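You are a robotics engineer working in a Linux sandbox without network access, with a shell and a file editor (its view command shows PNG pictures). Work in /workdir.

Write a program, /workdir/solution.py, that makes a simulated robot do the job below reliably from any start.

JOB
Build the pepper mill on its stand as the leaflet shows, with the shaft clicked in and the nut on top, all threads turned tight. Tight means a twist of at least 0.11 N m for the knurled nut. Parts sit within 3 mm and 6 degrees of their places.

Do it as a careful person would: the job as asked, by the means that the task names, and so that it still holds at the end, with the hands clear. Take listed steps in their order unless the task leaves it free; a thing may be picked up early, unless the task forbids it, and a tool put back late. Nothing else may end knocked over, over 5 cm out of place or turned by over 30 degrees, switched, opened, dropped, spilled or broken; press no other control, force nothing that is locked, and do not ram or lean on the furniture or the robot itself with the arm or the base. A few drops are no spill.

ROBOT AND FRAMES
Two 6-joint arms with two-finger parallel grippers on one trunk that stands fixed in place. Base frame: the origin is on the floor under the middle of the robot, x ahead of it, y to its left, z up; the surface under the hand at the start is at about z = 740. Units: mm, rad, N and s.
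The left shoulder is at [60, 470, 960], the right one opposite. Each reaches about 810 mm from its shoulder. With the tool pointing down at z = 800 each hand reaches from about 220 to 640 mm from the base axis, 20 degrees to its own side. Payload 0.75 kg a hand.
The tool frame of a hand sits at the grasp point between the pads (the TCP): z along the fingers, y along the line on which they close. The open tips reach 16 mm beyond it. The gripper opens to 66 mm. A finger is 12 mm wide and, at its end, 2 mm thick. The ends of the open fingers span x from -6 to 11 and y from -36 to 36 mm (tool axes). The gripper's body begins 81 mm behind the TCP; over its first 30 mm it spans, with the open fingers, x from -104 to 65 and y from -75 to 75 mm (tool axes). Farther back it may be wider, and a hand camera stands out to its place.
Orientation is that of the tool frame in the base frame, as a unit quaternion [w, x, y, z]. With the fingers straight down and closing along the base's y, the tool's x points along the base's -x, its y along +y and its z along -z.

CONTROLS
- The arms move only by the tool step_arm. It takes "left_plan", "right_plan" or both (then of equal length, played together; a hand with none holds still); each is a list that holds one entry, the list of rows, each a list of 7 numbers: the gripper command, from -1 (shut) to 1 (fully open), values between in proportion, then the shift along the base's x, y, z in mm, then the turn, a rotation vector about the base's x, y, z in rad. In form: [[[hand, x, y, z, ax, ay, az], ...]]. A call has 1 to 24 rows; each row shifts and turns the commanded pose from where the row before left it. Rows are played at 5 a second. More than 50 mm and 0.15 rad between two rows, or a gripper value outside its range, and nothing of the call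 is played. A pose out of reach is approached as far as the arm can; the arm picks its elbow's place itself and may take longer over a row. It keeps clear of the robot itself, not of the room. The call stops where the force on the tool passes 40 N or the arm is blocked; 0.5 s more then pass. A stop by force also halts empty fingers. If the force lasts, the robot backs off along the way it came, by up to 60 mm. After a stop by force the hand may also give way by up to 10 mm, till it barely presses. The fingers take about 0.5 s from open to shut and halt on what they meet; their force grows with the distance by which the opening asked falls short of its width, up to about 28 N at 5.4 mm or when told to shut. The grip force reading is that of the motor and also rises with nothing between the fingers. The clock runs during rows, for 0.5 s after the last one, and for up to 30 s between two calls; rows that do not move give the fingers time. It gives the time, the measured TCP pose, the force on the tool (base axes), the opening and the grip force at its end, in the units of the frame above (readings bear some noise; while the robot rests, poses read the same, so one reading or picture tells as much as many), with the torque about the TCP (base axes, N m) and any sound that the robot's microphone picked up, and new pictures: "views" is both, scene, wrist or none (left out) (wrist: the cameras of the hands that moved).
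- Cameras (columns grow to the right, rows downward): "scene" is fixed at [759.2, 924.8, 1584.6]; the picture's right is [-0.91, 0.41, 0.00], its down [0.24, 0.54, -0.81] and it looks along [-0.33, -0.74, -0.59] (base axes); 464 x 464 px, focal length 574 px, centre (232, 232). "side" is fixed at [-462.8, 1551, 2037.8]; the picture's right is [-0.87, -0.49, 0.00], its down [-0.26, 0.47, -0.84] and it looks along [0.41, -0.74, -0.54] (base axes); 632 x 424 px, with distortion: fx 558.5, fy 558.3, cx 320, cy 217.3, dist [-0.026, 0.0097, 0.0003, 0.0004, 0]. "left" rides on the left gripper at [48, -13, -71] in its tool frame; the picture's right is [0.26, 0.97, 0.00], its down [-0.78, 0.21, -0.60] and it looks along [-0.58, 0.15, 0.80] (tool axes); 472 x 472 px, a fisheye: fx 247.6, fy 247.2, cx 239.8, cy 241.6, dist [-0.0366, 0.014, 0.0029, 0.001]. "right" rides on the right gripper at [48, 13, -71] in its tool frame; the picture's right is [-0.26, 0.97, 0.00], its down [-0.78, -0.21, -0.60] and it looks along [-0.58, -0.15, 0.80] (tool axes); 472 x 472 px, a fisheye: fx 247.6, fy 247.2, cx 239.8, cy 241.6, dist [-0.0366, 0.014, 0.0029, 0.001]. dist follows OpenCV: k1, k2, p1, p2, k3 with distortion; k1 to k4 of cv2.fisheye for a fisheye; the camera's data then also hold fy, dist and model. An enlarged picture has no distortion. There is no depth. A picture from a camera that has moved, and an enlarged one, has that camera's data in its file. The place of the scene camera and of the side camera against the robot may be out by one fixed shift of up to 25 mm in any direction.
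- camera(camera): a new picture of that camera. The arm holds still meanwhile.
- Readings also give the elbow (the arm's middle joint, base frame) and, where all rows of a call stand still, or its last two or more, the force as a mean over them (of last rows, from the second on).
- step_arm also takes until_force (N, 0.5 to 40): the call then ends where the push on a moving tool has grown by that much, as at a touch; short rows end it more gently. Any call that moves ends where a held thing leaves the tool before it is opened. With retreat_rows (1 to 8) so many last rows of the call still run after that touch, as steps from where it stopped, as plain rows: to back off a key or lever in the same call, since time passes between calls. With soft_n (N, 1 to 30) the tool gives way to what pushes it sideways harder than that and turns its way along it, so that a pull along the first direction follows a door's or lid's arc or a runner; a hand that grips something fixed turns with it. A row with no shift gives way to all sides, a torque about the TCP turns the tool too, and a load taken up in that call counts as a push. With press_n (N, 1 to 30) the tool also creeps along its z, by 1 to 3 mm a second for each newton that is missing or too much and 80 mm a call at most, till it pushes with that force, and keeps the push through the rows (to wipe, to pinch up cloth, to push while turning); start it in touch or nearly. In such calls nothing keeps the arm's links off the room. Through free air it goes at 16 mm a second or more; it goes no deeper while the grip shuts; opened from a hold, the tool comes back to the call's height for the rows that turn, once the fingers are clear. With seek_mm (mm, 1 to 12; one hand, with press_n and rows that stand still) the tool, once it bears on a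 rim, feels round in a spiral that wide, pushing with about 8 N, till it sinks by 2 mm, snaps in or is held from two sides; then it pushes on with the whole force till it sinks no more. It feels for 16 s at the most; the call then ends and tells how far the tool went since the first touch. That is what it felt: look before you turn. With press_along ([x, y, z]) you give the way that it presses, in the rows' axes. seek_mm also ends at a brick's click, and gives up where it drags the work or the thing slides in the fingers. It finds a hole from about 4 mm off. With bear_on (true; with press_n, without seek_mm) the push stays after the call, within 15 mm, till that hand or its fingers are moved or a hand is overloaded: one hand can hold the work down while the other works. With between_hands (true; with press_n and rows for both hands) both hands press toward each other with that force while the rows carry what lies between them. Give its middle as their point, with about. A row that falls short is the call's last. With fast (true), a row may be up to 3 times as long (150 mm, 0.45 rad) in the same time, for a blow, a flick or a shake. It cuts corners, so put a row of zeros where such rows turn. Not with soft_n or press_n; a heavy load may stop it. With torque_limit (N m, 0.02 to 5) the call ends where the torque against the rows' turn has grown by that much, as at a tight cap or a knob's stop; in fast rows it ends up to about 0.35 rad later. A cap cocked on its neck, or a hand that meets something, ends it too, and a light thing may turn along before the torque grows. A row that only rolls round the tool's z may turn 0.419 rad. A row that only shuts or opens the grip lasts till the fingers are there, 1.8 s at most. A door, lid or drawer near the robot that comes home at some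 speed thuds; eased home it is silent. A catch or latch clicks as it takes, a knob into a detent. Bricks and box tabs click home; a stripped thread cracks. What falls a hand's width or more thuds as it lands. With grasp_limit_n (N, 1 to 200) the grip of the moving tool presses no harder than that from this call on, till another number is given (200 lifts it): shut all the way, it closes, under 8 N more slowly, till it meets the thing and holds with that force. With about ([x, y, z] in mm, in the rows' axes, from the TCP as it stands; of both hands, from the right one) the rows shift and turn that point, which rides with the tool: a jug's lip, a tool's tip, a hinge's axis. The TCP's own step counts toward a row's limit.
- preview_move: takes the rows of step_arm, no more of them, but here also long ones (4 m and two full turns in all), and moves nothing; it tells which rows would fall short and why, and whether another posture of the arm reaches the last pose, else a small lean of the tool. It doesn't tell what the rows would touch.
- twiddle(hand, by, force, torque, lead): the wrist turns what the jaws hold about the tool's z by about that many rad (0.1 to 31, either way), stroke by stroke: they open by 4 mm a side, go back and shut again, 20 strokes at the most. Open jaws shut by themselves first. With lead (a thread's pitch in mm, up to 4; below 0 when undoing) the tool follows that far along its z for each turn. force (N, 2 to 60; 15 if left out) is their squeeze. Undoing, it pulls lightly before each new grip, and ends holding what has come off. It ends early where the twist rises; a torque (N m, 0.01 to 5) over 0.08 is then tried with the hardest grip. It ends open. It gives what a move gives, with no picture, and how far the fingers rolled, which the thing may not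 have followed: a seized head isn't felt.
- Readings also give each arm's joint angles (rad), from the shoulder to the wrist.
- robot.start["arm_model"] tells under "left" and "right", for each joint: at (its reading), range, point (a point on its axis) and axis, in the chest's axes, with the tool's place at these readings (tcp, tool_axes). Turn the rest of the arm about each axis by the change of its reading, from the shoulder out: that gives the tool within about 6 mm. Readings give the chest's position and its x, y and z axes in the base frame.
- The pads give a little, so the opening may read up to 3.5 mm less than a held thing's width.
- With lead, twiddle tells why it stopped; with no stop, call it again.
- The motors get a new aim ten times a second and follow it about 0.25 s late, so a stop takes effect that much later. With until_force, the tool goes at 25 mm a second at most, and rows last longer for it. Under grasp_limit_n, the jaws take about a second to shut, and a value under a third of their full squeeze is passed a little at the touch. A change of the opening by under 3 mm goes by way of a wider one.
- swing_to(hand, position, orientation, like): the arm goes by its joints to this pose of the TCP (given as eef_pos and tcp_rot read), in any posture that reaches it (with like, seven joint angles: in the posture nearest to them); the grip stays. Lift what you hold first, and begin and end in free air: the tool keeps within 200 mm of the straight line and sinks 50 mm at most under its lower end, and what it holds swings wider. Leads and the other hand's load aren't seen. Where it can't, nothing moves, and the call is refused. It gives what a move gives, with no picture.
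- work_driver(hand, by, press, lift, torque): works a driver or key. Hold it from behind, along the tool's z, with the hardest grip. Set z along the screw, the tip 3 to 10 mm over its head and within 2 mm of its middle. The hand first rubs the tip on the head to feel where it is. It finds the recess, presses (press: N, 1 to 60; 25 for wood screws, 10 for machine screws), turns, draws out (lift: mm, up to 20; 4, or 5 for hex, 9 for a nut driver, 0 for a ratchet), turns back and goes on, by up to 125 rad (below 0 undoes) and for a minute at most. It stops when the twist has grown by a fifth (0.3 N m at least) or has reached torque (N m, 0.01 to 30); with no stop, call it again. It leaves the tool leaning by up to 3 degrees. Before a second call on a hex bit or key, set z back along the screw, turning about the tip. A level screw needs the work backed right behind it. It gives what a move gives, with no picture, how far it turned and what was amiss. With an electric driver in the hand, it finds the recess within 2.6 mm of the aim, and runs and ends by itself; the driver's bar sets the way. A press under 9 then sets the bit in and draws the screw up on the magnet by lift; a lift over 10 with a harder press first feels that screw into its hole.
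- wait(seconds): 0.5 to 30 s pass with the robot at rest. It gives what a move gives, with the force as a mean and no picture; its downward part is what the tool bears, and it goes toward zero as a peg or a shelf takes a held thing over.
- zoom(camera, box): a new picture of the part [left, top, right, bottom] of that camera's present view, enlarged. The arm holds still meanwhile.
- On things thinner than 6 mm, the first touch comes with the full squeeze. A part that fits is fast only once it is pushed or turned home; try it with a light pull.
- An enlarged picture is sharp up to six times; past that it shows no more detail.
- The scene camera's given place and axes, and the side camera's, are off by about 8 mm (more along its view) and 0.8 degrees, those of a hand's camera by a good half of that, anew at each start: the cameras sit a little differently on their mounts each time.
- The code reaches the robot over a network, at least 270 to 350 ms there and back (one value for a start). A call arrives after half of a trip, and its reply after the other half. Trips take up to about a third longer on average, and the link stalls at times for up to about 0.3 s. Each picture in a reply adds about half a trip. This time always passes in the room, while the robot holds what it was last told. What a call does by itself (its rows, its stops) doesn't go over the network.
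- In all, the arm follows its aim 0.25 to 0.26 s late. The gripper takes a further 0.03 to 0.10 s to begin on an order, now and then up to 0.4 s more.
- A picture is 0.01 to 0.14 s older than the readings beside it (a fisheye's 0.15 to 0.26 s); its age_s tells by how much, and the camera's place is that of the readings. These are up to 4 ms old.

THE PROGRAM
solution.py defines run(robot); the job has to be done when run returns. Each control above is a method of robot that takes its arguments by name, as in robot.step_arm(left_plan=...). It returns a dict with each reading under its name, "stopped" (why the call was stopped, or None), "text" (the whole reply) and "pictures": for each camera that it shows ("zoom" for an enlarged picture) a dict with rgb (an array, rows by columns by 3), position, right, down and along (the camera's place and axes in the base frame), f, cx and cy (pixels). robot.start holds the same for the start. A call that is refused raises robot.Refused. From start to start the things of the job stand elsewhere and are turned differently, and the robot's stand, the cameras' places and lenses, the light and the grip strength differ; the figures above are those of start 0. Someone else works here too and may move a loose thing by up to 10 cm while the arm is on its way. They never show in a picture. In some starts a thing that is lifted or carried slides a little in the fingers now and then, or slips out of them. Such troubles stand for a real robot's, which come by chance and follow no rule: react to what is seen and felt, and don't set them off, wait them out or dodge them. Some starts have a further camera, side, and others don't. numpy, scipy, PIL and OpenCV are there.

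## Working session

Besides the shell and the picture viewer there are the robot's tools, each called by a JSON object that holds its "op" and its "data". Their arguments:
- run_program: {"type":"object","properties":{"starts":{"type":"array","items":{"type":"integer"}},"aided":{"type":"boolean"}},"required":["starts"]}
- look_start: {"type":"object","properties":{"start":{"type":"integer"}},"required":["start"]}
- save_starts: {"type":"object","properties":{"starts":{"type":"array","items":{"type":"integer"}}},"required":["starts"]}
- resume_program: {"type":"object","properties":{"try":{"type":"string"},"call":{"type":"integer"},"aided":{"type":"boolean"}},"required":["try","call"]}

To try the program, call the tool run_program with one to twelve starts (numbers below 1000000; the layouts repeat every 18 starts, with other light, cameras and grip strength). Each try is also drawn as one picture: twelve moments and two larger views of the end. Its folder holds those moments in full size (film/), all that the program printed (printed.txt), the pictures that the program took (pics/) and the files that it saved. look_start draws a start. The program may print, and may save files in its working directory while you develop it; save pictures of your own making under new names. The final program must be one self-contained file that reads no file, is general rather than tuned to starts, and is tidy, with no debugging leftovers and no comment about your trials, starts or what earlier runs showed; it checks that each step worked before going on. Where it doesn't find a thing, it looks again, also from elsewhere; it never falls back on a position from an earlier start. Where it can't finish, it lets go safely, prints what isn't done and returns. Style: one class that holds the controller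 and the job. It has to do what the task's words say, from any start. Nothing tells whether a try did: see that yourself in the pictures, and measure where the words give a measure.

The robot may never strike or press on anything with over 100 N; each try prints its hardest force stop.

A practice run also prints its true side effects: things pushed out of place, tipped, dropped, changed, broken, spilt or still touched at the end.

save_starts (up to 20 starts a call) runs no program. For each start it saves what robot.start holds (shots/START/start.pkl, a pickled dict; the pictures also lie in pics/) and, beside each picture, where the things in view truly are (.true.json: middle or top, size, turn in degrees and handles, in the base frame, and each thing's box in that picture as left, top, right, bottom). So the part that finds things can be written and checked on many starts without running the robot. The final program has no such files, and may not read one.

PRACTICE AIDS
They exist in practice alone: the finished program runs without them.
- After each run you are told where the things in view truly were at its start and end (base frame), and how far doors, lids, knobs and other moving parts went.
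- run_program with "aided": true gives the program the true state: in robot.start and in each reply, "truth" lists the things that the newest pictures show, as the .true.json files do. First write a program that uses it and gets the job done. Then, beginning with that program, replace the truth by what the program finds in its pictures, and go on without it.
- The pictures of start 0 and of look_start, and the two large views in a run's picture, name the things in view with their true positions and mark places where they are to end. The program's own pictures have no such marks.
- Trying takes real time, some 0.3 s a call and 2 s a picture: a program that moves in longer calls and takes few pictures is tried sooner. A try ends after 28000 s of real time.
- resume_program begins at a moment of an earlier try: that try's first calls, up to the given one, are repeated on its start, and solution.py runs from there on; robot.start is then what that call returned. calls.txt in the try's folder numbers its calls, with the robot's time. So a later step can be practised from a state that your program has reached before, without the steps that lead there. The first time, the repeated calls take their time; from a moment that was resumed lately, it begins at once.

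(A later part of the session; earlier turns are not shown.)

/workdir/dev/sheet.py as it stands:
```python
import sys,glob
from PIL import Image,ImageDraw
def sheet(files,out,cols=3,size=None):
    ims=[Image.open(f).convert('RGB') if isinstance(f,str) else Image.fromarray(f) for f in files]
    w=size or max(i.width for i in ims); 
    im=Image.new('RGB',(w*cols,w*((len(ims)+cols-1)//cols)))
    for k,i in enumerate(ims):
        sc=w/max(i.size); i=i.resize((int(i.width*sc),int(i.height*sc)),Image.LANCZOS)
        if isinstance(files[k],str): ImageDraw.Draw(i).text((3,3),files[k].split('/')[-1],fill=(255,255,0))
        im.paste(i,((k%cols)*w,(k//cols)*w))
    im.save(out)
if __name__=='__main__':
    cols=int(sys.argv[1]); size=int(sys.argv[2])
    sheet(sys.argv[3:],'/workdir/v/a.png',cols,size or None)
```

```bash
cd /workdir; for s in 36 44 49 55 38 47 40; do echo "=== $s"; W=150 dev/lg 029_start$s "TROUBLE|relay|STOPPED|REFUSED|nearby|everywhere|again|TIME|Error|stirred|^\[[0-9]* [0-9]*s\] real" | sed -E 's/\(array.*//; s/ F \[.*true/ true/' | awk '{k=$3" "$4; if(k==p){n++}else{if(n)print "   (+"n")"; n=0; print}; p=k}' | head -42; done
```

```text
=== 36
[146 237s] nearby ring [
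[233 372s] relay 2.7369241730959595 left [2.62 -3.93 24.96] lean 24 [[0. 0. 1.]
[320 508s] REFUSED swing_to swing_to was refused: it found no way there; nothing moved [518. -18. 975.] [0.8 0.71 0. 0.86 -0.07 1.03 0.09] [-
   (+1)
[396 630s] relay 2.777222647192439 left [1.13 5.66 20.7] lean 40 [[0. 0. 1.]
[447 718s] stirred window [2.3 1. 3.8 0.4 -0.7 -0.3] true [2. 2. 4.5] tilt 2 yaw -53.0
   (+1)
[463 746s] relay 7.777416719443325 left [5.66 -1.13 20.3] lean 40 [[0. 0. 1.]
[564 906s] stirred bush [1.4 0.8 -0.2 0.1 -0.2 0.2] true [2. 1. 2.] tilt 6 yaw 51.0
[893 1485s] real 3550 cpu 182 mem 309
=== 44
[332 553s] stirred waist [0.2 -1.2 -1. -0.3 -0.2 0.1] true [-1. -1. 0.] tilt 0 yaw -139.0
[481 786s] nearby plate [
[565 921s] relay 11.517532726857233 right [-6.83 -2.83 -2.26] lean 136 [[0. 1. 0.]
[610 1000s] TROUBLE the nut cannot be set down in this grip
   (+1)
[638 1044s] REFUSED swing_to swing_to was refused: it found no way there; nothing moved [427. 91. 820.] [0.54 1.01 0. 0.95 0.76 1.56 0.98] [0.72 
[663 1108s] nearby nut [
[863 1516s] real 3387 cpu 195 mem 382
=== 49
[112 191s] REFUSED swing_to swing_to was refused: it found no way there; nothing moved [612. -377. 874.] [0.21 0.65 0. 1.25 -0.15 1.01 -0.23]
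[128 222s] stirred shaft [1.3 0.4 11.2 0.2 -0.5 -0.] true [-4. -2. 10.] tilt 3 yaw -164.0
   (+1)
[152 266s] nearby ring [
[237 402s] relay 2.103501098872021 left [0. 4.72 24.96] lean 24 [[0. 0. 1.]
[293 499s] stirred foot [1.6 -0.7 9.4 0.2 -0.2 -0.] true [2. -1. 14.5] tilt 1 yaw -55.0
[348 588s] relay 2.9635416947051194 left [-4.51 3.02 24.24] lean 34 [[0. 0. 1.]
[424 712s] relay 3.577751781327626 left [5.43 -2.25 20.92] lean 42 [[0. 0. 1.]
[438 734s] REFUSED swing_to swing_to was refused: it found no way there; nothing moved [517. 86. 844.] [0.76 0.78 0. 1.13 -0.23 0.93 0.51] [0
[614 1021s] relay 3.253667886538591 left [5.87 -0. 22.92] lean 42 [[0. 0. 1.]
[674 1124s] stirred head [-0.4 0.2 21.7 0. 0.3 0.1] true [-1. 0. 21.] tilt 1 yaw -117.0
   (+1)
[692 1156s] relay 8.679774945378705 right [-7.25 -1.44 -2.26] lean 136 [[0.71 -0.71 0.]
[1034 1748s] real 3956 cpu 189 mem 314
=== 55
[172 286s] TROUBLE the spring cannot be set down in this grip
[264 443s] stirred foot [-2.4 -0.9 7.2 -0.1 0.2 0.] true [0. -2. 7.5] tilt 4 yaw -11.0
   (+2)
[290 496s] REFUSED swing_to swing_to was refused: it found no way there; nothing moved [383. -66. 1079.] [1.1 0.46 0. 1.07 -0.31 0.84 -2.51]
[309 536s] stirred band [0.6 -1.2 4.1 -0.6 -0.1 -0.3] true [3. -1. 5.5] tilt 1 yaw 73.0
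   (+1)
[355 619s] stirred waist [2.7 3. 3.8 1.2 -0.8 0.1] true [3. 1. 4.] tilt 2 yaw -113.0
   (+1)
[407 709s] stirred window [-0.6 -1.6 -0.4 -0.6 0.1 0.2] true [1. -2. 0.5] tilt 1 yaw 28.0
[534 918s] stirred plate [-0. 0.4 27.3 0.5 -0.1 -0.1] true [1. 0. 28.] tilt 1 yaw 98.0
[576 995s] stirred head [-0.3 0.9 19. 0.3 0.3 0.] true [1. 1. 18.] tilt 1 yaw 2.0
[791 1426s] real 3386 cpu 174 mem 377
=== 38
[138 234s] stirred shaft [1.4 2.4 11.3 0.5 -0.5 0.1] true [0. -1. 10.] tilt 2 yaw 101.0
   (+1)
[244 403s] REFUSED swing_to swing_to was refused: it found no way there; nothing moved [518. 27. 917.] [0.71 0.66 0. 1.2 0.29 0.66 -0.52] [0
   (+1)
[258 439s] stirred foot [1.1 -0.5 9.9 -0.1 -0.1 0.2] true [1. 0. 12.5] tilt 1 yaw 100.0
[335 569s] stirred waist [1.4 0.2 -3.4 -0.3 -0.3 0.3] true [1. 1. 0.] tilt 0 yaw -62.0
[360 608s] REFUSED swing_to swing_to was refused: it found no way there; nothing moved [467. -23. 1080.] [0.96 0.49 0. 1.05 -0.38 0.8 -2.68]
[802 1370s] real 3484 cpu 261 mem 310
=== 47
[116 203s] TROUBLE the shaft is no longer there
[127 222s] nearby shaft [
[131 241s] relay 4.996582985873783 right [6.05 -0. 49.37] lean 46 [[0. 0. 1.]
[197 349s] stirred shaft [2.3 2.8 11.3 0.4 -0.5 0.] true [2. 1. 10.] tilt 2 yaw 29.0
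   (+3)
[301 516s] stirred spring [-0.4 0.7 193. 0.8 -0.3 -0.2] true [0. -4. 192.85] tilt 3 yaw -151.0
   (+5)
[355 633s] stirred foot [1. -1.7 0.4 -0.2 -0.2 0.6] true [1. -2. 0.5] tilt 0 yaw -59.0
[379 672s] REFUSED swing_to swing_to was refused: it found no way there; nothing moved [399. 45. 1113.] [0.65 0.41 0. 1.02 0.74 1.39 1.9] [0.56
[388 692s] STOPPED step_arm stopped in row 6 (left hand): the held thing left the tool; the commanded pose is now the measured one
[389 693s] TROUBLE the band is not in the fingers
[420 745s] stirred band [1.1 -2.3 4.5 -0.6 -0.8 -0.3] true [1. -1. 2.5] tilt 5 yaw -116.0
   (+2)
[441 789s] TROUBLE the band is not in the fingers
[470 839s] stirred band [0.2 -2.8 2.5 -0.7 0. -0.1] true [-2. -1. 6.5] tilt 16 yaw -161.0
   (+5)
[508 920s] REFUSED swing_to swing_to was refused: it found no way there; nothing moved [410. 52. 1008.] [0.87 0.43 0. 1.17 0.01 1.21 -0.08]
   (+1)
[523 956s] stirred band [-1.3 0. 6.5 0.1 0.1 0.2] true [-1. 0. 7.5] tilt 2 yaw 95.0
[553 1005s] REFUSED swing_to swing_to was refused: it found no way there; nothing moved [532. 5. 994.] [0.77 0.82 0. 0.62 0.08 1.1 -0.21] [
   (+1)
[657 1180s] stirred shoulder [1.1 -1.9 4.1 -0.8 -0.8 -0.1] true [1. -1. 5.] tilt 1 yaw 75.0
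   (+5)
[809 1449s] stirred head [1.1 -1.7 0.7 -0.7 -0.4 0.1] true [1. -1. -1.] tilt 0 yaw 165.0
[830 1486s] TROUBLE no grip on the nut is within reach
[839 1518s] nearby nut [
[851 1544s] TROUBLE no grip on the nut is within reach
   (+4)
[889 1714s] nearby nut [
[909 1757s] TROUBLE no grip on the nut is within reach
[919 1796s] nearby nut [
[929 1818s] TROUBLE no grip on the nut is within reach
   (+2)
[941 1880s] TROUBLE the nut is not in its place (no grip on the nut is within reach)
[949 1914s] TROUBLE no grip on the nut is within reach
   (+3)
[974 2048s] nearby nut [
[994 2099s] TROUBLE no grip on the nut is within reach
   (+5)
[1022 2272s] TROUBLE the nut is not in its place (no grip on the nut is within reach)
[1031 2316s] TROUBLE no grip on the nut is within reach
   (+1)
=== 40
[131 214s] stirred shaft [1.4 1.1 8.6 -0. -0.2 -0.] true [1. 1. 10.] tilt 1 yaw 108.0
   (+1)
[153 250s] REFUSED swing_to swing_to was refused: it found no way there; nothing moved [543. -104. 910.] [0.58 0.71 0. 1.06 0.25 1.03 -0.58]
   (+2)
[265 433s] stirred foot [-0.4 -1.1 6.8 -0.2 -0.1 0.1] true [-1. -1. 8.5] tilt 0 yaw -161.0
[305 503s] stirred band [0.9 -2.3 -1.7 -0.2 -0.2 -0.1] true [1. -2. 0.5] tilt 0 yaw -141.0
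[352 579s] stirred waist [0.9 -2. 3.3 -0.7 -0.6 -0.1] true [0. -2. 5.] tilt 1 yaw -170.0
   (+1)
[380 626s] REFUSED swing_to swing_to was refused: it found no way there; nothing moved [523. 23. 1102.] [0.94 0.83 0. 0.34 -0.6 1.39 -2.36]
   (+1)
[514 836s] TROUBLE the plate is not seen in the fingers
[515 839s] STOPPED swing_to stopped (right hand): the held thing left the tool; the commanded pose is now the measured one
[551 889s] everywhere plate [
[597 961s] again plate [
[611 994s] TROUBLE the plate is no longer there
[620 1008s] nearby plate [
[664 1078s] everywhere plate [
[710 1150s] again plate [
[723 1178s] TROUBLE the plate is nowhere to be found
   (+1)
[743 1213s] STOPPED swing_to stopped (right hand): the arm was blocked; the commanded pose is now the measured one
[744 1214s] TROUBLE the arm was stopped on its way
[776 1258s] everywhere plate [
[820 1328s] again plate [
[834 1358s] TROUBLE the plate is nowhere to be found
[846 1376s] nearby plate [
[889 1443s] everywhere plate [
[933 1514s] again plate [
[946 1545s] TROUBLE the plate is nowhere to be found
[958 1563s] nearby plate [
[1001 1631s] everywhere plate [
[1045 1702s] again plate [
[1058 1731s] TROUBLE the plate is nowhere to be found
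[1071 1750s] nearby plate [
[1114 1820s] everywhere plate [
[1158 1891s] again plate [
[1171 1919s] TROUBLE the plate is nowhere to be found
[1184 1938s] nearby plate [
[1229 2006s] everywhere plate [
[1273 2078s] again plate [
[1285 2109s] TROUBLE the plate is nowhere to be found
 raise RuntimeError("the %s is not in its place (%s)" % (name, problem))
```

```bash
cd /workdir; grep -h REFUSED runs/029_*/log.txt | sed -E 's/ +/ /g; s/REFUSED swing_to swing_to was refused: it found no way there; nothing moved//; s/\[ /[/g' | cut -c1-170 | head -32; grep -c REFUSED runs/029_*/log.txt | tr '\n' ' '
```

```text
[320 508s]  [518. -18. 975.] [0.8 0.71 0. 0.86 -0.07 1.03 0.09] [-0.04 -0.4 1.83 0.01 1.7 -0.04] [1.25 0.96 1.15 -0.79 0.47 -2.05]
[322 515s]  [527. -175. 1170.] [0.35 0.53 0. 0.6 0.64 1.59 2.22] [-0.04 -0.4 1.83 0.01 1.7 -0.04] [0.8 0.77 0.88 -0.08 1.03 0.08]
[244 403s]  [518. 27. 917.] [0.71 0.66 0. 1.2 0.29 0.66 -0.52] [0.53 0.91 1.23 0.92 0.61 1.7 ] [-0.04 -0.39 1.83 -0. 1.7 -0.04]
[246 410s]  [485. 7. 1041.] [0.9 0.46 0. 1.19 -0.34 0.71 -2.73] [0.71 0.71 1.21 0.3 0.66 -0.52] [-0.04 -0.39 1.83 -0. 1.7 -0.04]
[360 608s]  [467. -23. 1080.] [0.96 0.49 0. 1.05 -0.38 0.8 -2.68] [0.42 0.62 1.36 0.21 1. -0.94] [-0.04 -0.4 1.83 -0. 1.7 -0.04]
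[153 250s]  [543. -104. 910.] [0.58 0.71 0. 1.06 0.25 1.03 -0.58] [-0.04 -0.39 1.82 -0. 1.71 -0.04] [0.17 0.93 1.19 0.97 1.04 1.24]
[155 257s]  [468. 6. 1076.] [0.98 0.54 0. 0.93 -0.47 1.02 -2.39] [-0.04 -0.39 1.82 -0. 1.71 -0.04] [0.57 0.76 1.07 0.26 1.03 -0.58]
[199 325s]  [480. 9. 1024.] [0.96 0.59 0. 1.01 -0.47 0.92 -2.36] [-0.04 -0.39 1.82 -0. 1.71 -0.04] [0.39 0.64 1.22 0.21 1.07 -0.61]
[380 626s]  [523. 23. 1102.] [0.94 0.83 0. 0.34 -0.6 1.39 -2.36] [0.37 0.81 0.94 0.2 1.15 -0.59] [-0.04 -0.4 1.82 -0.01 1.7 -0.04]
[509 827s]  [499. -12. 1048.] [0.71 0.5 0. 1.12 0.43 0.77 2.53] [-0.04 -0.39 1.82 0. 1.7 -0.04] [0.76 0.58 1.36 -0.25 0.64 0.39]
[297 517s]  [449. 35. 830.] [0.82 0.74 0. 1.25 0.09 0.83 -0.26] [0.94 0.68 1.23 -0.64 0.65 -2. ] [-0.04 -0.39 1.82 0. 1.7 -0.04]
[709 1363s]  [485. -81. 841.] [0.8 0.63 0. 1.47 -0.31 0.58 0.3 ] [-0.04 -0.39 1.82 0. 1.71 -0.04] [0.99 0.47 1.85 -1.23 0.38 -1.53]
[711 1369s]  [533. -36. 878.] [0.62 0.79 0. 1.1 0.61 0.79 2.13] [-0.04 -0.39 1.82 0. 1.71 -0.04] [0.8 0.64 1.49 -0.31 0.58 0.29]
[638 1044s]  [427. 91. 820.] [0.54 1.01 0. 0.95 0.76 1.56 0.98] [0.72 1.01 1.03 0.98 0.7 -1.49] [-0.04 -0.39 1.83 -0. 1.7 -0.04]
[379 672s]  [399. 45. 1113.] [0.65 0.41 0. 1.02 0.74 1.39 1.9 ] [0.56 0.61 1.23 -0.02 1.06 0.05] [-0.04 -0.39 1.82 0. 1.7 -0.04]
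[508 920s]  [410. 52. 1008.] [0.87 0.43 0. 1.17 0.01 1.21 -0.08] [1.09 0.52 1.12 -0.75 1.15 -1.94] [-0.04 -0.4 1.82 0. 1.7 -0.04]
[510 927s]  [399. 47. 1060.] [0.65 0.4 0. 1.22 0.77 1.26 1.77] [0.87 0.48 1.17 0.01 1.21 -0.09] [-0.04 -0.4 1.82 0. 1.7 -0.04]
[553 1005s]  [532. 5. 994.] [0.77 0.82 0. 0.62 0.08 1.1 -0.21] [-0.04 -0.39 1.82 0. 1.7 -0.04] [0.76 0.71 0.84 -0.41 0.89 -2.62]
[555 1011s]  [457. 61. 1004.] [0.78 0.93 0. 0.43 0.56 1.3 2.2 ] [-0.04 -0.39 1.82 0. 1.7 -0.04] [0.77 0.82 0.65 0.07 1.09 -0.21]
[112 191s]  [612. -377. 874.] [0.21 0.65 0. 1.25 -0.15 1.01 -0.23] [-0.04 -0.39 1.82 -0. 1.7 -0.04] [-0.36 0.74 0.92 0.69 1.63 1.39]
[438 734s]  [517. 86. 844.] [0.76 0.78 0. 1.13 -0.23 0.93 0.51] [0.37 0.69 1. 0.45 1.11 2.58] [-0.04 -0.39 1.82 0. 1.71 -0.04]
[290 496s]  [383. -66. 1079.] [1.1 0.46 0. 1.07 -0.31 0.84 -2.51] [0.96 0.64 1.28 0.41 0.8 -0.59] [-0.04 -0.39 1.82 -0. 1.7 -0.04]
runs/029_start36/log.txt:2 runs/029_start38/log.txt:3 runs/029_start40/log.txt:5 runs/029_start41/log.txt:3 runs/029_start42/log.txt:0 runs/029_start43/log.txt:0 runs/029_start44/log.txt:1 runs/029_start47/log.txt:5 runs/029_start49/log.txt:2 runs/029_start55/log.txt:1 
```

```bash
cd /workdir; for s in 49 38 40 47 36 44 55; do echo "=== $s"; W=170 dev/lg 029_start$s | awk '/CHECKPOINT held_shaft/{f=1} f&&!/heard|CHECKP|REFUSED/{print} /put_shaft/{exit}' | sed -E 's/ F \[[^]]*\]//; s/ v \[.*//' ; done | cut -c1-130
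```

```text
=== 49
[117 202s] sight score 0.16 [-0. -0.3 -1.3 0. 0. -0.2] right
[118 202s] in hand shaft e[4.9 3.7 5.1] lean 0.4/1 yaw -0.1 score 0.35 [0.3 0.1 -0.1 0.1 -0.2 0.] right
[126 214s] above shaft [1.3 0.6 14.6 0.1 -0.3 -0.2] o 4.5 true [-2. -2. 13.] tilt 3 yaw -164.0
[127 217s] lower 4 shaft [3.6 0.7 11.3 0.3 -0.9 -0.1] o 4.5 true [-1. -1. 10.] tilt 3 yaw -164.0
[128 222s] stirred shaft [1.3 0.4 11.2 0.2 -0.5 -0.] o 4.5 true [-4. -2. 10.] tilt 3 yaw -164.0
[129 228s] stirred shaft [0.2 -0.3 3.4 -0.1 -0.3 -0.4] o 4.5 true [-2. -2. 2.] tilt 1 yaw -164.0
[130 230s] press shaft [3. 0.8 2.5 0.2 -0.9 -0.2] o 4.5 true [2. 0. 1.] tilt 1 yaw -163.0
[131 233s] press shaft [3.2 0.6 1.1 0.2 -0.9 -0.2] o 4.5 true [0. 0. 0.] tilt 0 yaw -163.0
=== 38
[130 217s] sight score 0.16 [-0.7 -0.6 -1.9 -0. 0. 0.1] right
[131 217s] in hand shaft e[2.3 -1.1 3.7] lean 1.2/1 yaw -0.5 score 0.33 [-1.4 0. 3.6 0.1 -1.1 0.3] right
[136 226s] above shaft [0.1 -0.2 12.8 0.1 0.1 -0.2] o 4.3 true [-2. -3. 11.] tilt 2 yaw 101.0
[137 228s] lower 4 shaft [1.8 2.3 11. 0.3 -0.6 0.3] o 4.3 true [-2. -1. 10.] tilt 3 yaw 101.0
[138 234s] stirred shaft [1.4 2.4 11.3 0.5 -0.5 0.1] o 4.3 true [0. -1. 10.] tilt 2 yaw 101.0
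[139 239s] stirred shaft [0.9 0.2 5.6 0.2 -0.1 -0.2] o 4.3 true [2. -3. 4.] tilt 2 yaw 101.0
[140 241s] press shaft [2.5 1.9 2.3 0.4 -0.9 0.2] o 4.3 true [3. 0. 1.] tilt 1 yaw 101.0
[141 244s] press shaft [2.1 1.9 0.8 0.4 -0.8 0.1] o 4.3 true [0. 0. 0.] tilt 0 yaw 101.0
=== 40
[120 194s] sight score 0.16 [-1.9 -2.1 1.5 0. 0. -0.3] right
[121 194s] in hand shaft e[-2.5 0.6 0.] lean 0.5/1 yaw 0.9 score 0.28 [-0. 0.1 0. -0.2 -0. 0.] right
[129 206s] above shaft [-0.9 -1. 9.6 -0.3 0.5 -0.1] o 4.1 true [-1. -1. 11.] tilt 1 yaw 108.0
[130 208s] lower 4 shaft [0.6 1.4 8.4 0.3 -0.3 0.2] o 4.1 true [0. 0. 10.] tilt 1 yaw 109.0
[131 214s] stirred shaft [1.4 1.1 8.6 -0. -0.2 -0.] o 4.1 true [1. 1. 10.] tilt 1 yaw 108.0
[132 219s] stirred shaft [1.1 -0.2 4.2 -0.3 -0.2 -0.1] o 4.1 true [1. 1. 5.] tilt 0 yaw 109.0
[133 221s] press shaft [1.3 0. -0.5 0.1 -0.3 -0.4] o 4.1 true [1. 0. 1.] tilt 0 yaw 109.0
[134 223s] press shaft [1.5 0.3 -2.1 0.2 -0.3 -0.3] o 4.1 true [1. 0. 0.] tilt 0 yaw 109.0
=== 47
[187 330s] sight score 0.16 [-0.8 1.1 -2.7 -0. -0. -0.] right
[188 330s] in hand shaft e[1.7 2.9 2.7] lean 0.5/1 yaw 0.8 score 0.33 [-0. -0.1 0.2 -0.1 -0.2 -0.] right
[195 341s] above shaft [0.4 -0.2 13. -0. -0.1 -0.1] o 4.2 true [1. -2. 12.] tilt 1 yaw 28.0
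[196 343s] lower 4 shaft [2.2 1.9 11.3 0.3 -0.7 0.3] o 4.2 true [1. 0. 10.] tilt 2 yaw 29.0
[197 349s] stirred shaft [2.3 2.8 11.3 0.4 -0.5 0.] o 4.2 true [2. 1. 10.] tilt 2 yaw 29.0
[198 355s] stirred shaft [2.8 2.6 11.2 0.3 -0.5 -0.1] o 4.2 true [2. 1. 10.] tilt 2 yaw 29.0
[199 360s] stirred shaft [2.8 2.3 9.5 0.7 -0.5 -0.4] o 4.2 true [9. 4. 8.] tilt 6 yaw 30.0
[204 366s] sight score 0.16 [0.3 -0.2 -0.2 -0. -0. 0.] right
[205 366s] in hand shaft e[-5.7 -2.8 0.4] lean 2.4/7 yaw -1.1 score 0.12 [-4.1 1.3 -0.8 -0.3 -2.3 -0.4] right
[205 366s] in hand shaft e[3.6 3.5 2.1] lean 8.4/7 yaw -1.1 score 0.32 [0.8 -0. 0.4 -0.1 -8.4 -0.2] right
[213 378s] above shaft [-1.4 0.2 11. -0. 0.3 0.2] o 4.2 true [-2. -2. 9.] tilt 2 yaw 30.0
[214 380s] lower 4 shaft [1.4 2.4 11.3 0.4 -0.4 0.] o 4.3 true [4. 2. 10.] tilt 2 yaw 29.0
[215 386s] stirred shaft [-0.4 0.5 3.5 0.1 0.1 -0.2] o 4.2 true [2. -1. 2.] tilt 1 yaw 29.0
[216 388s] press shaft [0.2 1.1 1.7 0.2 -0.2 -0.] o 4.2 true [0. 0. 0.] tilt 0 yaw 29.0
=== 36
[117 193s] sight score 0.17 [1. -0.6 -1.6 0. 0. -0.2] right
[118 193s] in hand shaft e[7.3 4.5 0.8] lean 0.9/1 yaw 0.3 score 0.34 [0. -0.1 0.1 -0.3 -0.1 -0.1] right
[124 203s] above shaft [0. -0.3 12.3 0.1 -0. -0.1] o 4.2 true [-1. 0. 11.] tilt 1 yaw 59.0
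[125 205s] lower 4 shaft [-0.1 0.5 5.1 -0.2 0. 0.1] o 4.2 true [0. 2. 3.] tilt 1 yaw 59.0
[126 208s] press shaft [0.2 -0.4 1.5 -0.6 -0. 0.2] o 4.2 true [0. 0. 0.] tilt 0 yaw 60.0
=== 44
[118 194s] sight score 0.16 [0.7 -2.2 -0.8 0. 0. 0.1] right
[119 194s] in hand shaft e[4.2 0.7 1.5] lean 0.7/1 yaw 1.0 score 0.37 [0.1 0. -0.1 -0.2 -0.1 0.] right
[125 204s] above shaft [0. -0.3 12.3 -0. -0.1 0.] o 4.4 true [1. -2. 12.] tilt 1 yaw 21.0
[126 206s] lower 4 shaft [0.2 0.3 5.1 -0. -0. -0.3] o 4.4 true [1. -1. 4.] tilt 1 yaw 21.0
[127 209s] press shaft [0.1 1.2 0.7 0.2 0. -0.] o 4.4 true [0. 0. 0.] tilt 0 yaw 22.0
=== 55
[111 187s] sight score 0.16 [0.7 -0.8 -0.5 0. 0. 0.1] right
[112 187s] in hand shaft e[-3.4 1.4 -1.] lean 1.1/1 yaw -0.6 score 0.34 [-0.1 -0. -0.1 -0.1 -0.2 -0.3] right
[114 192s] above shaft [-0.3 -0.1 12.9 -0. -0.1 0.2] o 4.2 true [1. -2. 12.] tilt 1 yaw -82.0
[115 194s] lower 4 shaft [0.4 0.1 3.4 -0. -0. -0.] o 4.2 true [2. -1. 2.] tilt 1 yaw -83.0
[116 196s] press shaft [-0. 2.2 -0.1 0.4 -0.4 0.2] o 4.2 true [0. 0. 0.] tilt 0 yaw -83.0
```

```bash
cd /workdir; for s in 55 47; do echo "=== $s"; W=170 dev/lg 029_start$s | awk '/CHECKPOINT held_foot/{f=1} f&&!/heard|CHECKP|REFUSED|shut|at grip|inspect|lower 20/{print} /put_waist/{exit}' | sed -E 's/ F \[[^]]*\]//; s/ v \[.*//; s/ yaw.*//; s/^\[([0-9]+) [0-9]+s\]/\1/; s/\[([-0-9.]+ [-0-9.]+ [-0-9.]+) [-0-9. ]+\] o/[\1] o/' | head -66; done | cut -c1-110
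```

```text
=== 55
250 sight score 0.18 [1.1 -0.4 0.4 0. 0. 0.1] left
251 in hand foot e[-1.5 0.7 -1.5] lean 0.4/1 score 0.32 [-0.3 0.1 0.2 -0.1 -0. -0.1] left
254 above foot [0.9 -0.2 208.5] o 53.6 true [1. -2. 208.5] tilt 1
263 lower 8 foot [1.5 -2. 14.6] o 53.6 true [4. -3. 14.5] tilt 1
264 stirred foot [-2.4 -0.9 7.2] o 53.6 true [0. -2. 7.5] tilt 4
265 lower 0 foot [-1. -2.8 2.8] o 53.6 true [1. -4. 3.5] tilt 8
266 stirred foot [-1.2 -3.5 2.6] o 53.2 true [1. -4. 3.5] tilt 9
267 stirred foot [-1.2 -1.5 0.5] o 53.2 true [1. -2. 1.5] tilt 3
275 seat foot e[-2.8 -0.6 -2.6] lean 0.7/0 score 0.34 [-1. -1.7 -0.1 -0.1 0.4 0.] left
279 plan band 6.388877011734973 left [4.96 -3.31 18.26] lean 44 True
283 grasp band e[-2.9 0.3 -1.6] lean 0.5/0 score 0.41 [-1.5 0.7 0.3 -0. 0.1 -0.] left
288 in hand band e[-3.2 0.6 -2.6] lean 3.1/5 score 0.41 [-2. 2.8 0.5 2.7 0.1 2.6] left
295 sight score 0.24 [0. 0.4 1.5 -0. 0. 0.4] left
296 in hand band e[-0.3 0.6 -1.7] lean 0.6/2 score 0.36 [-0. 0.2 0.4 0.8 -0.1 0.7] left
299 above band [-0.3 -0.2 171.3] o 51.3 true [0. -1. 172.5] tilt 1
307 lower 8 band [-0.1 2.2 4.6] o 51.3 true [2. 2. 5.5] tilt 1
308 lower 0 band [0.9 -1.8 4.3] o 51.3 true [3. -2. 5.5] tilt 3
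309 stirred band [0.6 -1.2 4.1] o 51.3 true [3. -1. 5.5] tilt 1
310 stirred band [0.2 -0.5 -0.7] o 50.9 true [1. 0. 0.5] tilt 1
321 seat band e[-2.1 0.2 -2.4] lean 0.7/0 score 0.36 [0.7 0.6 -1.4 -0. 0.4 -0.] left
328 plan waist 4.047338412879315 right [5.85 1.16 24.26] lean 44 True
333 grasp waist e[-2.7 0. -5.8] lean 0.4/0 score 0.46 [0.2 -0.7 -0.6 0.1 0.3 -0.] right
342 in hand waist e[-3.1 0.2 -5.1] lean 0.6/0 score 0.42 [-0.7 0.4 -3.7 0.1 0.3 0.1] right
347 sight score 0.23 [-1.2 -0.1 -2.5 0. 0. -0.2] right
348 in hand waist e[-1.8 1.3 -3.5] lean 0.6/1 score 0.45 [0.1 -0. -0. -0. -0. -0.] right
350 above waist [0.6 -0.1 158.2] o 44.5 true [1. -1. 159.] tilt 1
353 lower 8 waist [-0.7 -0.3 7.4] o 44.5 true [0. -2. 8.] tilt 0
354 lower 0 waist [1.5 2.4 3.9] o 44.5 true [2. 1. 5.] tilt 1
355 stirred waist [2.7 3. 3.8] o 44.5 true [3. 1. 4.] tilt 2
356 stirred waist [1.6 1.1 -0.1] o 44.5 true [2. -1. 0.] tilt 1
365 seat waist e[-2.7 0.4 -4.4] lean 0.3/0 score 0.24 [2.4 1.9 -1.5 0.2 0.1 0.1] right
=== 47
344 sight score 0.27 [0.6 -2.1 -0.6 0. -0. -0.] left
345 in hand foot e[-0.9 -0.4 1.6] lean 0.8/1 score 0.41 [-0.2 0. -0.1 -0.1 -0.1 -0.1] left
347 above foot [-0.2 0.6 210.1] o 53.6 true [1. 1. 210.5] tilt 1
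353 lower 8 foot [-0.8 0.1 7.8] o 53.1 true [-1. 0. 7.5] tilt 3
354 lower 0 foot [0.9 -1.9 1.5] o 53.2 true [1. -1. 1.5] tilt 3
355 stirred foot [1. -1.7 0.4] o 53.1 true [1. -2. 0.5] tilt 0
363 seat foot e[1.1 0.2 0.3] lean 0.6/0 score 0.21 [1.3 -2.5 -1.1 -0.6 0.4 15.5] left
368 plan band 4.200156400266218 left [-3.36 5.03 17.58] lean 46 True
372 grasp band e[1.9 -0.3 2.2] lean 12.3/13 score 0.38 [-1.8 -0.1 -0. 0.2 0. -0.] left
377 in hand band e[2. -0.8 2.1] lean 12.3/13 score 0.38 [-0.1 2.1 -0.1 0.3 0.3 0.3] left
384 sight score 0.26 [-0. -0. -0.1 0. -0. 0.] left
385 in hand band e[-1.7 0.7 4.2] lean 3.3/9 score 0.21 [-2.1 2.3 -0.7 1.3 -1.8 1.3] left
385 in hand band e[-2. -0.9 2.4] lean 14.6/9 score 0.15 [-3.6 2. 0.5 -0.2 15.1 -0.1] left
386 above band [-0.4 0.7 173.3] o 50.7 true [2. 2. 172.5] tilt 19
388 STOPPED step_arm stopped in row 6 (left hand): the held thing left the tool; the commanded pose is now the
388 step_arm ['stopped in row 6 (left hand): the held thing left the tool; the commanded pose is now the measu
389 lower 8 band [-4.3 -5.4 13.4] o 3.9 true [4. 12. 4.5] tilt 1
389 TROUBLE the band is not in the fingers
398 seat band e[0.9 1.2 3.9] lean 8.9/13 score 0.18 [2.3 9.3 4.8 -8.9 1.7 13.] left
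403 seat band e[1.9 -0.1 1.2] lean 9.8/13 score 0.19 [2.8 8. 2.1 -8.9 4.5 13.3] left
407 grasp band e[0.7 -0.4 0.9] lean 10.8/13 score 0.27 [-1.1 -0.5 -0.3 -1.3 -0.8 0.2] left
418 lower 8 band [-1.2 0.9 9.9] o 51.4 true [-1. 2. 7.5] tilt 6
419 lower 0 band [3.3 -2.3 4.5] o 51.1 true [3. -1. 2.5] tilt 5
420 stirred band [1.1 -2.3 4.5] o 51.1 true [1. -1. 2.5] tilt 5
421 stirred band [3.6 -2.3 4.6] o 51.1 true [3. 0. 2.5] tilt 6
422 stirred band [3.7 -1.9 4.7] o 51.0 true [3. 1. 2.5] tilt 5
428 sight score 0.26 [-0.1 -0. 0.7 -0. -0. 0.1] left
429 in hand band e[-0.9 -0.1 1.3] lean 4.7/7 score 0.35 [-3.2 0.1 0.9 -3.1 -1. -3.3] left
432 above band [-0.3 0.2 170.7] o 51.0 true [1. 1. 171.5] tilt 2
441 lower 8 band [1.6 -0.9 17.4] o 5.8 true [1. 10. 1.5] tilt 15
441 TROUBLE the band is not in the fingers
450 seat band e[-2. -5.1 -1.2] lean 4.1/15 score 0.13 [-0.9 4.9 -2.1 2.2 -3.2 0.] left
455 seat band e[2.5 -0.3 1.1] lean 16.2/15 score 0.17 [1. 7.6 0.5 -9.9 13.2 4.7] left
459 grasp band e[1.8 -1.2 1.3] lean 16.1/15 score 0.17 [-0.6 -0.9 0.2 -0.2 -0.3 0.1] left
468 lower 8 band [-0.3 -0.7 9.2] o 50.6 true [-2. 1. 12.5] tilt 17
469 lower 0 band [-0. -1.8 2.5] o 50.5 true [-2. 0. 6.5] tilt 16
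470 stirred band [0.2 -2.8 2.5] o 50.5 true [-2. -1. 6.5] tilt 16
471 stirred band [0.2 -2.7 2.3] o 50.4 true [-2. -1. 6.5] tilt 16
472 stirred band [-0.2 -2.5 1.9] o 50.4 true [-3. 0. 6.5] tilt 16
482 seat band e[1.9 -0.5 1.5] lean 7.5/7 score 0.30 [-0.4 -0.1 1.6 -1. -7.2 -0.] left
486 grasp band e[2.2 -0.7 1.7] lean 7.6/7 score 0.35 [0.3 -0.2 0.2 0.1 -0.1 0.] left
500 lower 8 band [-0.5 -0. 8.6] o 51.4 true [-3. -1. 7.5] tilt 6
501 lower 0 band [1.4 -1.8 4.2] o 51.3 true [-2. -2. 2.5] tilt 7
502 stirred band [2.4 -3. 4.] o 51.3 true [-1. -4. 2.5] tilt 7
503 stirred band [2.2 -2.7 3.5] o 51.1 true [-1. -3. 2.5] tilt 6
504 stirred band [2.6 -2.2 3.8] o 51.1 true [-1. -3. 2.5] tilt 6
515 sight score 0.26 [-0.1 0.3 -0.6 0. -0. -0.] left
516 in hand band e[-1. 0.5 0.7] lean 6.1/7 score 0.33 [-2.7 3.5 0.8 3.7 -1.8 3.9] left
517 above band [0.3 0.2 175.] o 51.1 true [1. 1. 175.5] tilt 1
522 lower 8 band [0.8 -1. 11.] o 51.1 true [1. -1. 11.5] tilt 2
523 stirred band [-1.3 0. 6.5] o 51.1 true [-1. 0. 7.5] tilt 2
524 lower 0 band [-0.8 -1.6 0.2] o 51.1 true [-1. -1. 0.5] tilt 1
533 seat band e[2.2 0.4 2.5] lean 2.6/0 score 0.27 [0.4 -1.2 1.1 0.2 2.9 12.9] left
540 plan waist 5.969680101597648 right [4.96 3.31 24.26] lean 44 True
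546 grasp waist e[1.8 0.8 0.8] lean 0.6/0 score 0.44 [-0.5 -0.5 -0. 0.3 -0.3 0.] right
551 in hand waist e[1.5 0.9 1.5] lean 0.6/0 score 0.41 [-0.7 0.5 -1.4 0.2 0.1 0.2] right
559 sight score 0.22 [1.3 0.8 -0.9 -0. -0. 0.2] right
560 in hand waist e[0.5 1.7 1.] lean 1.7/1 score 0.38 [-1.5 0. -0.2 -0.1 1.6 -0.1] right
562 above waist [-1.3 -0.4 159.7] o 44.8 true [0. 0. 161.] tilt 0
568 lower 8 waist [0.2 -0.1 5.7] o 44.8 true [0. 0. 6.] tilt 0
569 lower 0 waist [0.6 1. -0.6] o 44.7 true [0. 1. 0.] tilt 0
579 seat waist e[1.5 1.8 0.4] lean 0.2/0 score 0.35 [1. 1.4 -0.5 0. 0. 0.] right
```

```bash
cd /workdir && ls && wc -l src/*.py && cat dev/mk && cat dev/ed.py && cat dev/full.py && cat dev/lib.py
```

```text
dev
mill.py
pics
runs
shots
solution.py
src
src_bak1
src_bak2
src_bak3
start0
v
   235 src/a_geo.py
   103 src/b_cal.py
   268 src/c_shape.py
    75 src/d_parts.py
   467 src/e_find.py
   110 src/f_plan.py
   246 src/m_ctl.py
   147 src/n_plan.py
   239 src/o_pick.py
   275 src/p_put.py
    91 src/q_job.py
  2256 total
#!/bin/bash
cat /workdir/src/*.py > /workdir/mill.py
def sub(f,a,b,n=1):
    s=open('/workdir/src/'+f).read(); assert s.count(a)>=1,(f,a); assert n==0 or s.count(a)==n,(f,a,s.count(a)); open('/workdir/src/'+f,'w').write(s.replace(a,b))
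def cut(f,a,b,new):
    s=open('/workdir/src/'+f).read(); i=s.index(a); j=s.index(b,i) if b else len(s); open('/workdir/src/'+f,'w').write(s[:i]+new+s[j:])
import sys; sys.path.insert(0,'/workdir/dev')
from devrun import *
def run(robot):
    d=Dev(robot); d.guarded(d.build)
import sys,pickle,time,glob,os,json,traceback
sys.path.insert(0,'/workdir/dev')
for _f in sorted(glob.glob('/workdir/src/*.py')): pass
exec(compile(''.join(open(_f).read() for _f in sorted(glob.glob('/workdir/src/*.py'))),'/workdir/mill.py','exec'))

from sheet import sheet
np.set_printoptions(precision=2,suppress=True,linewidth=200)
```

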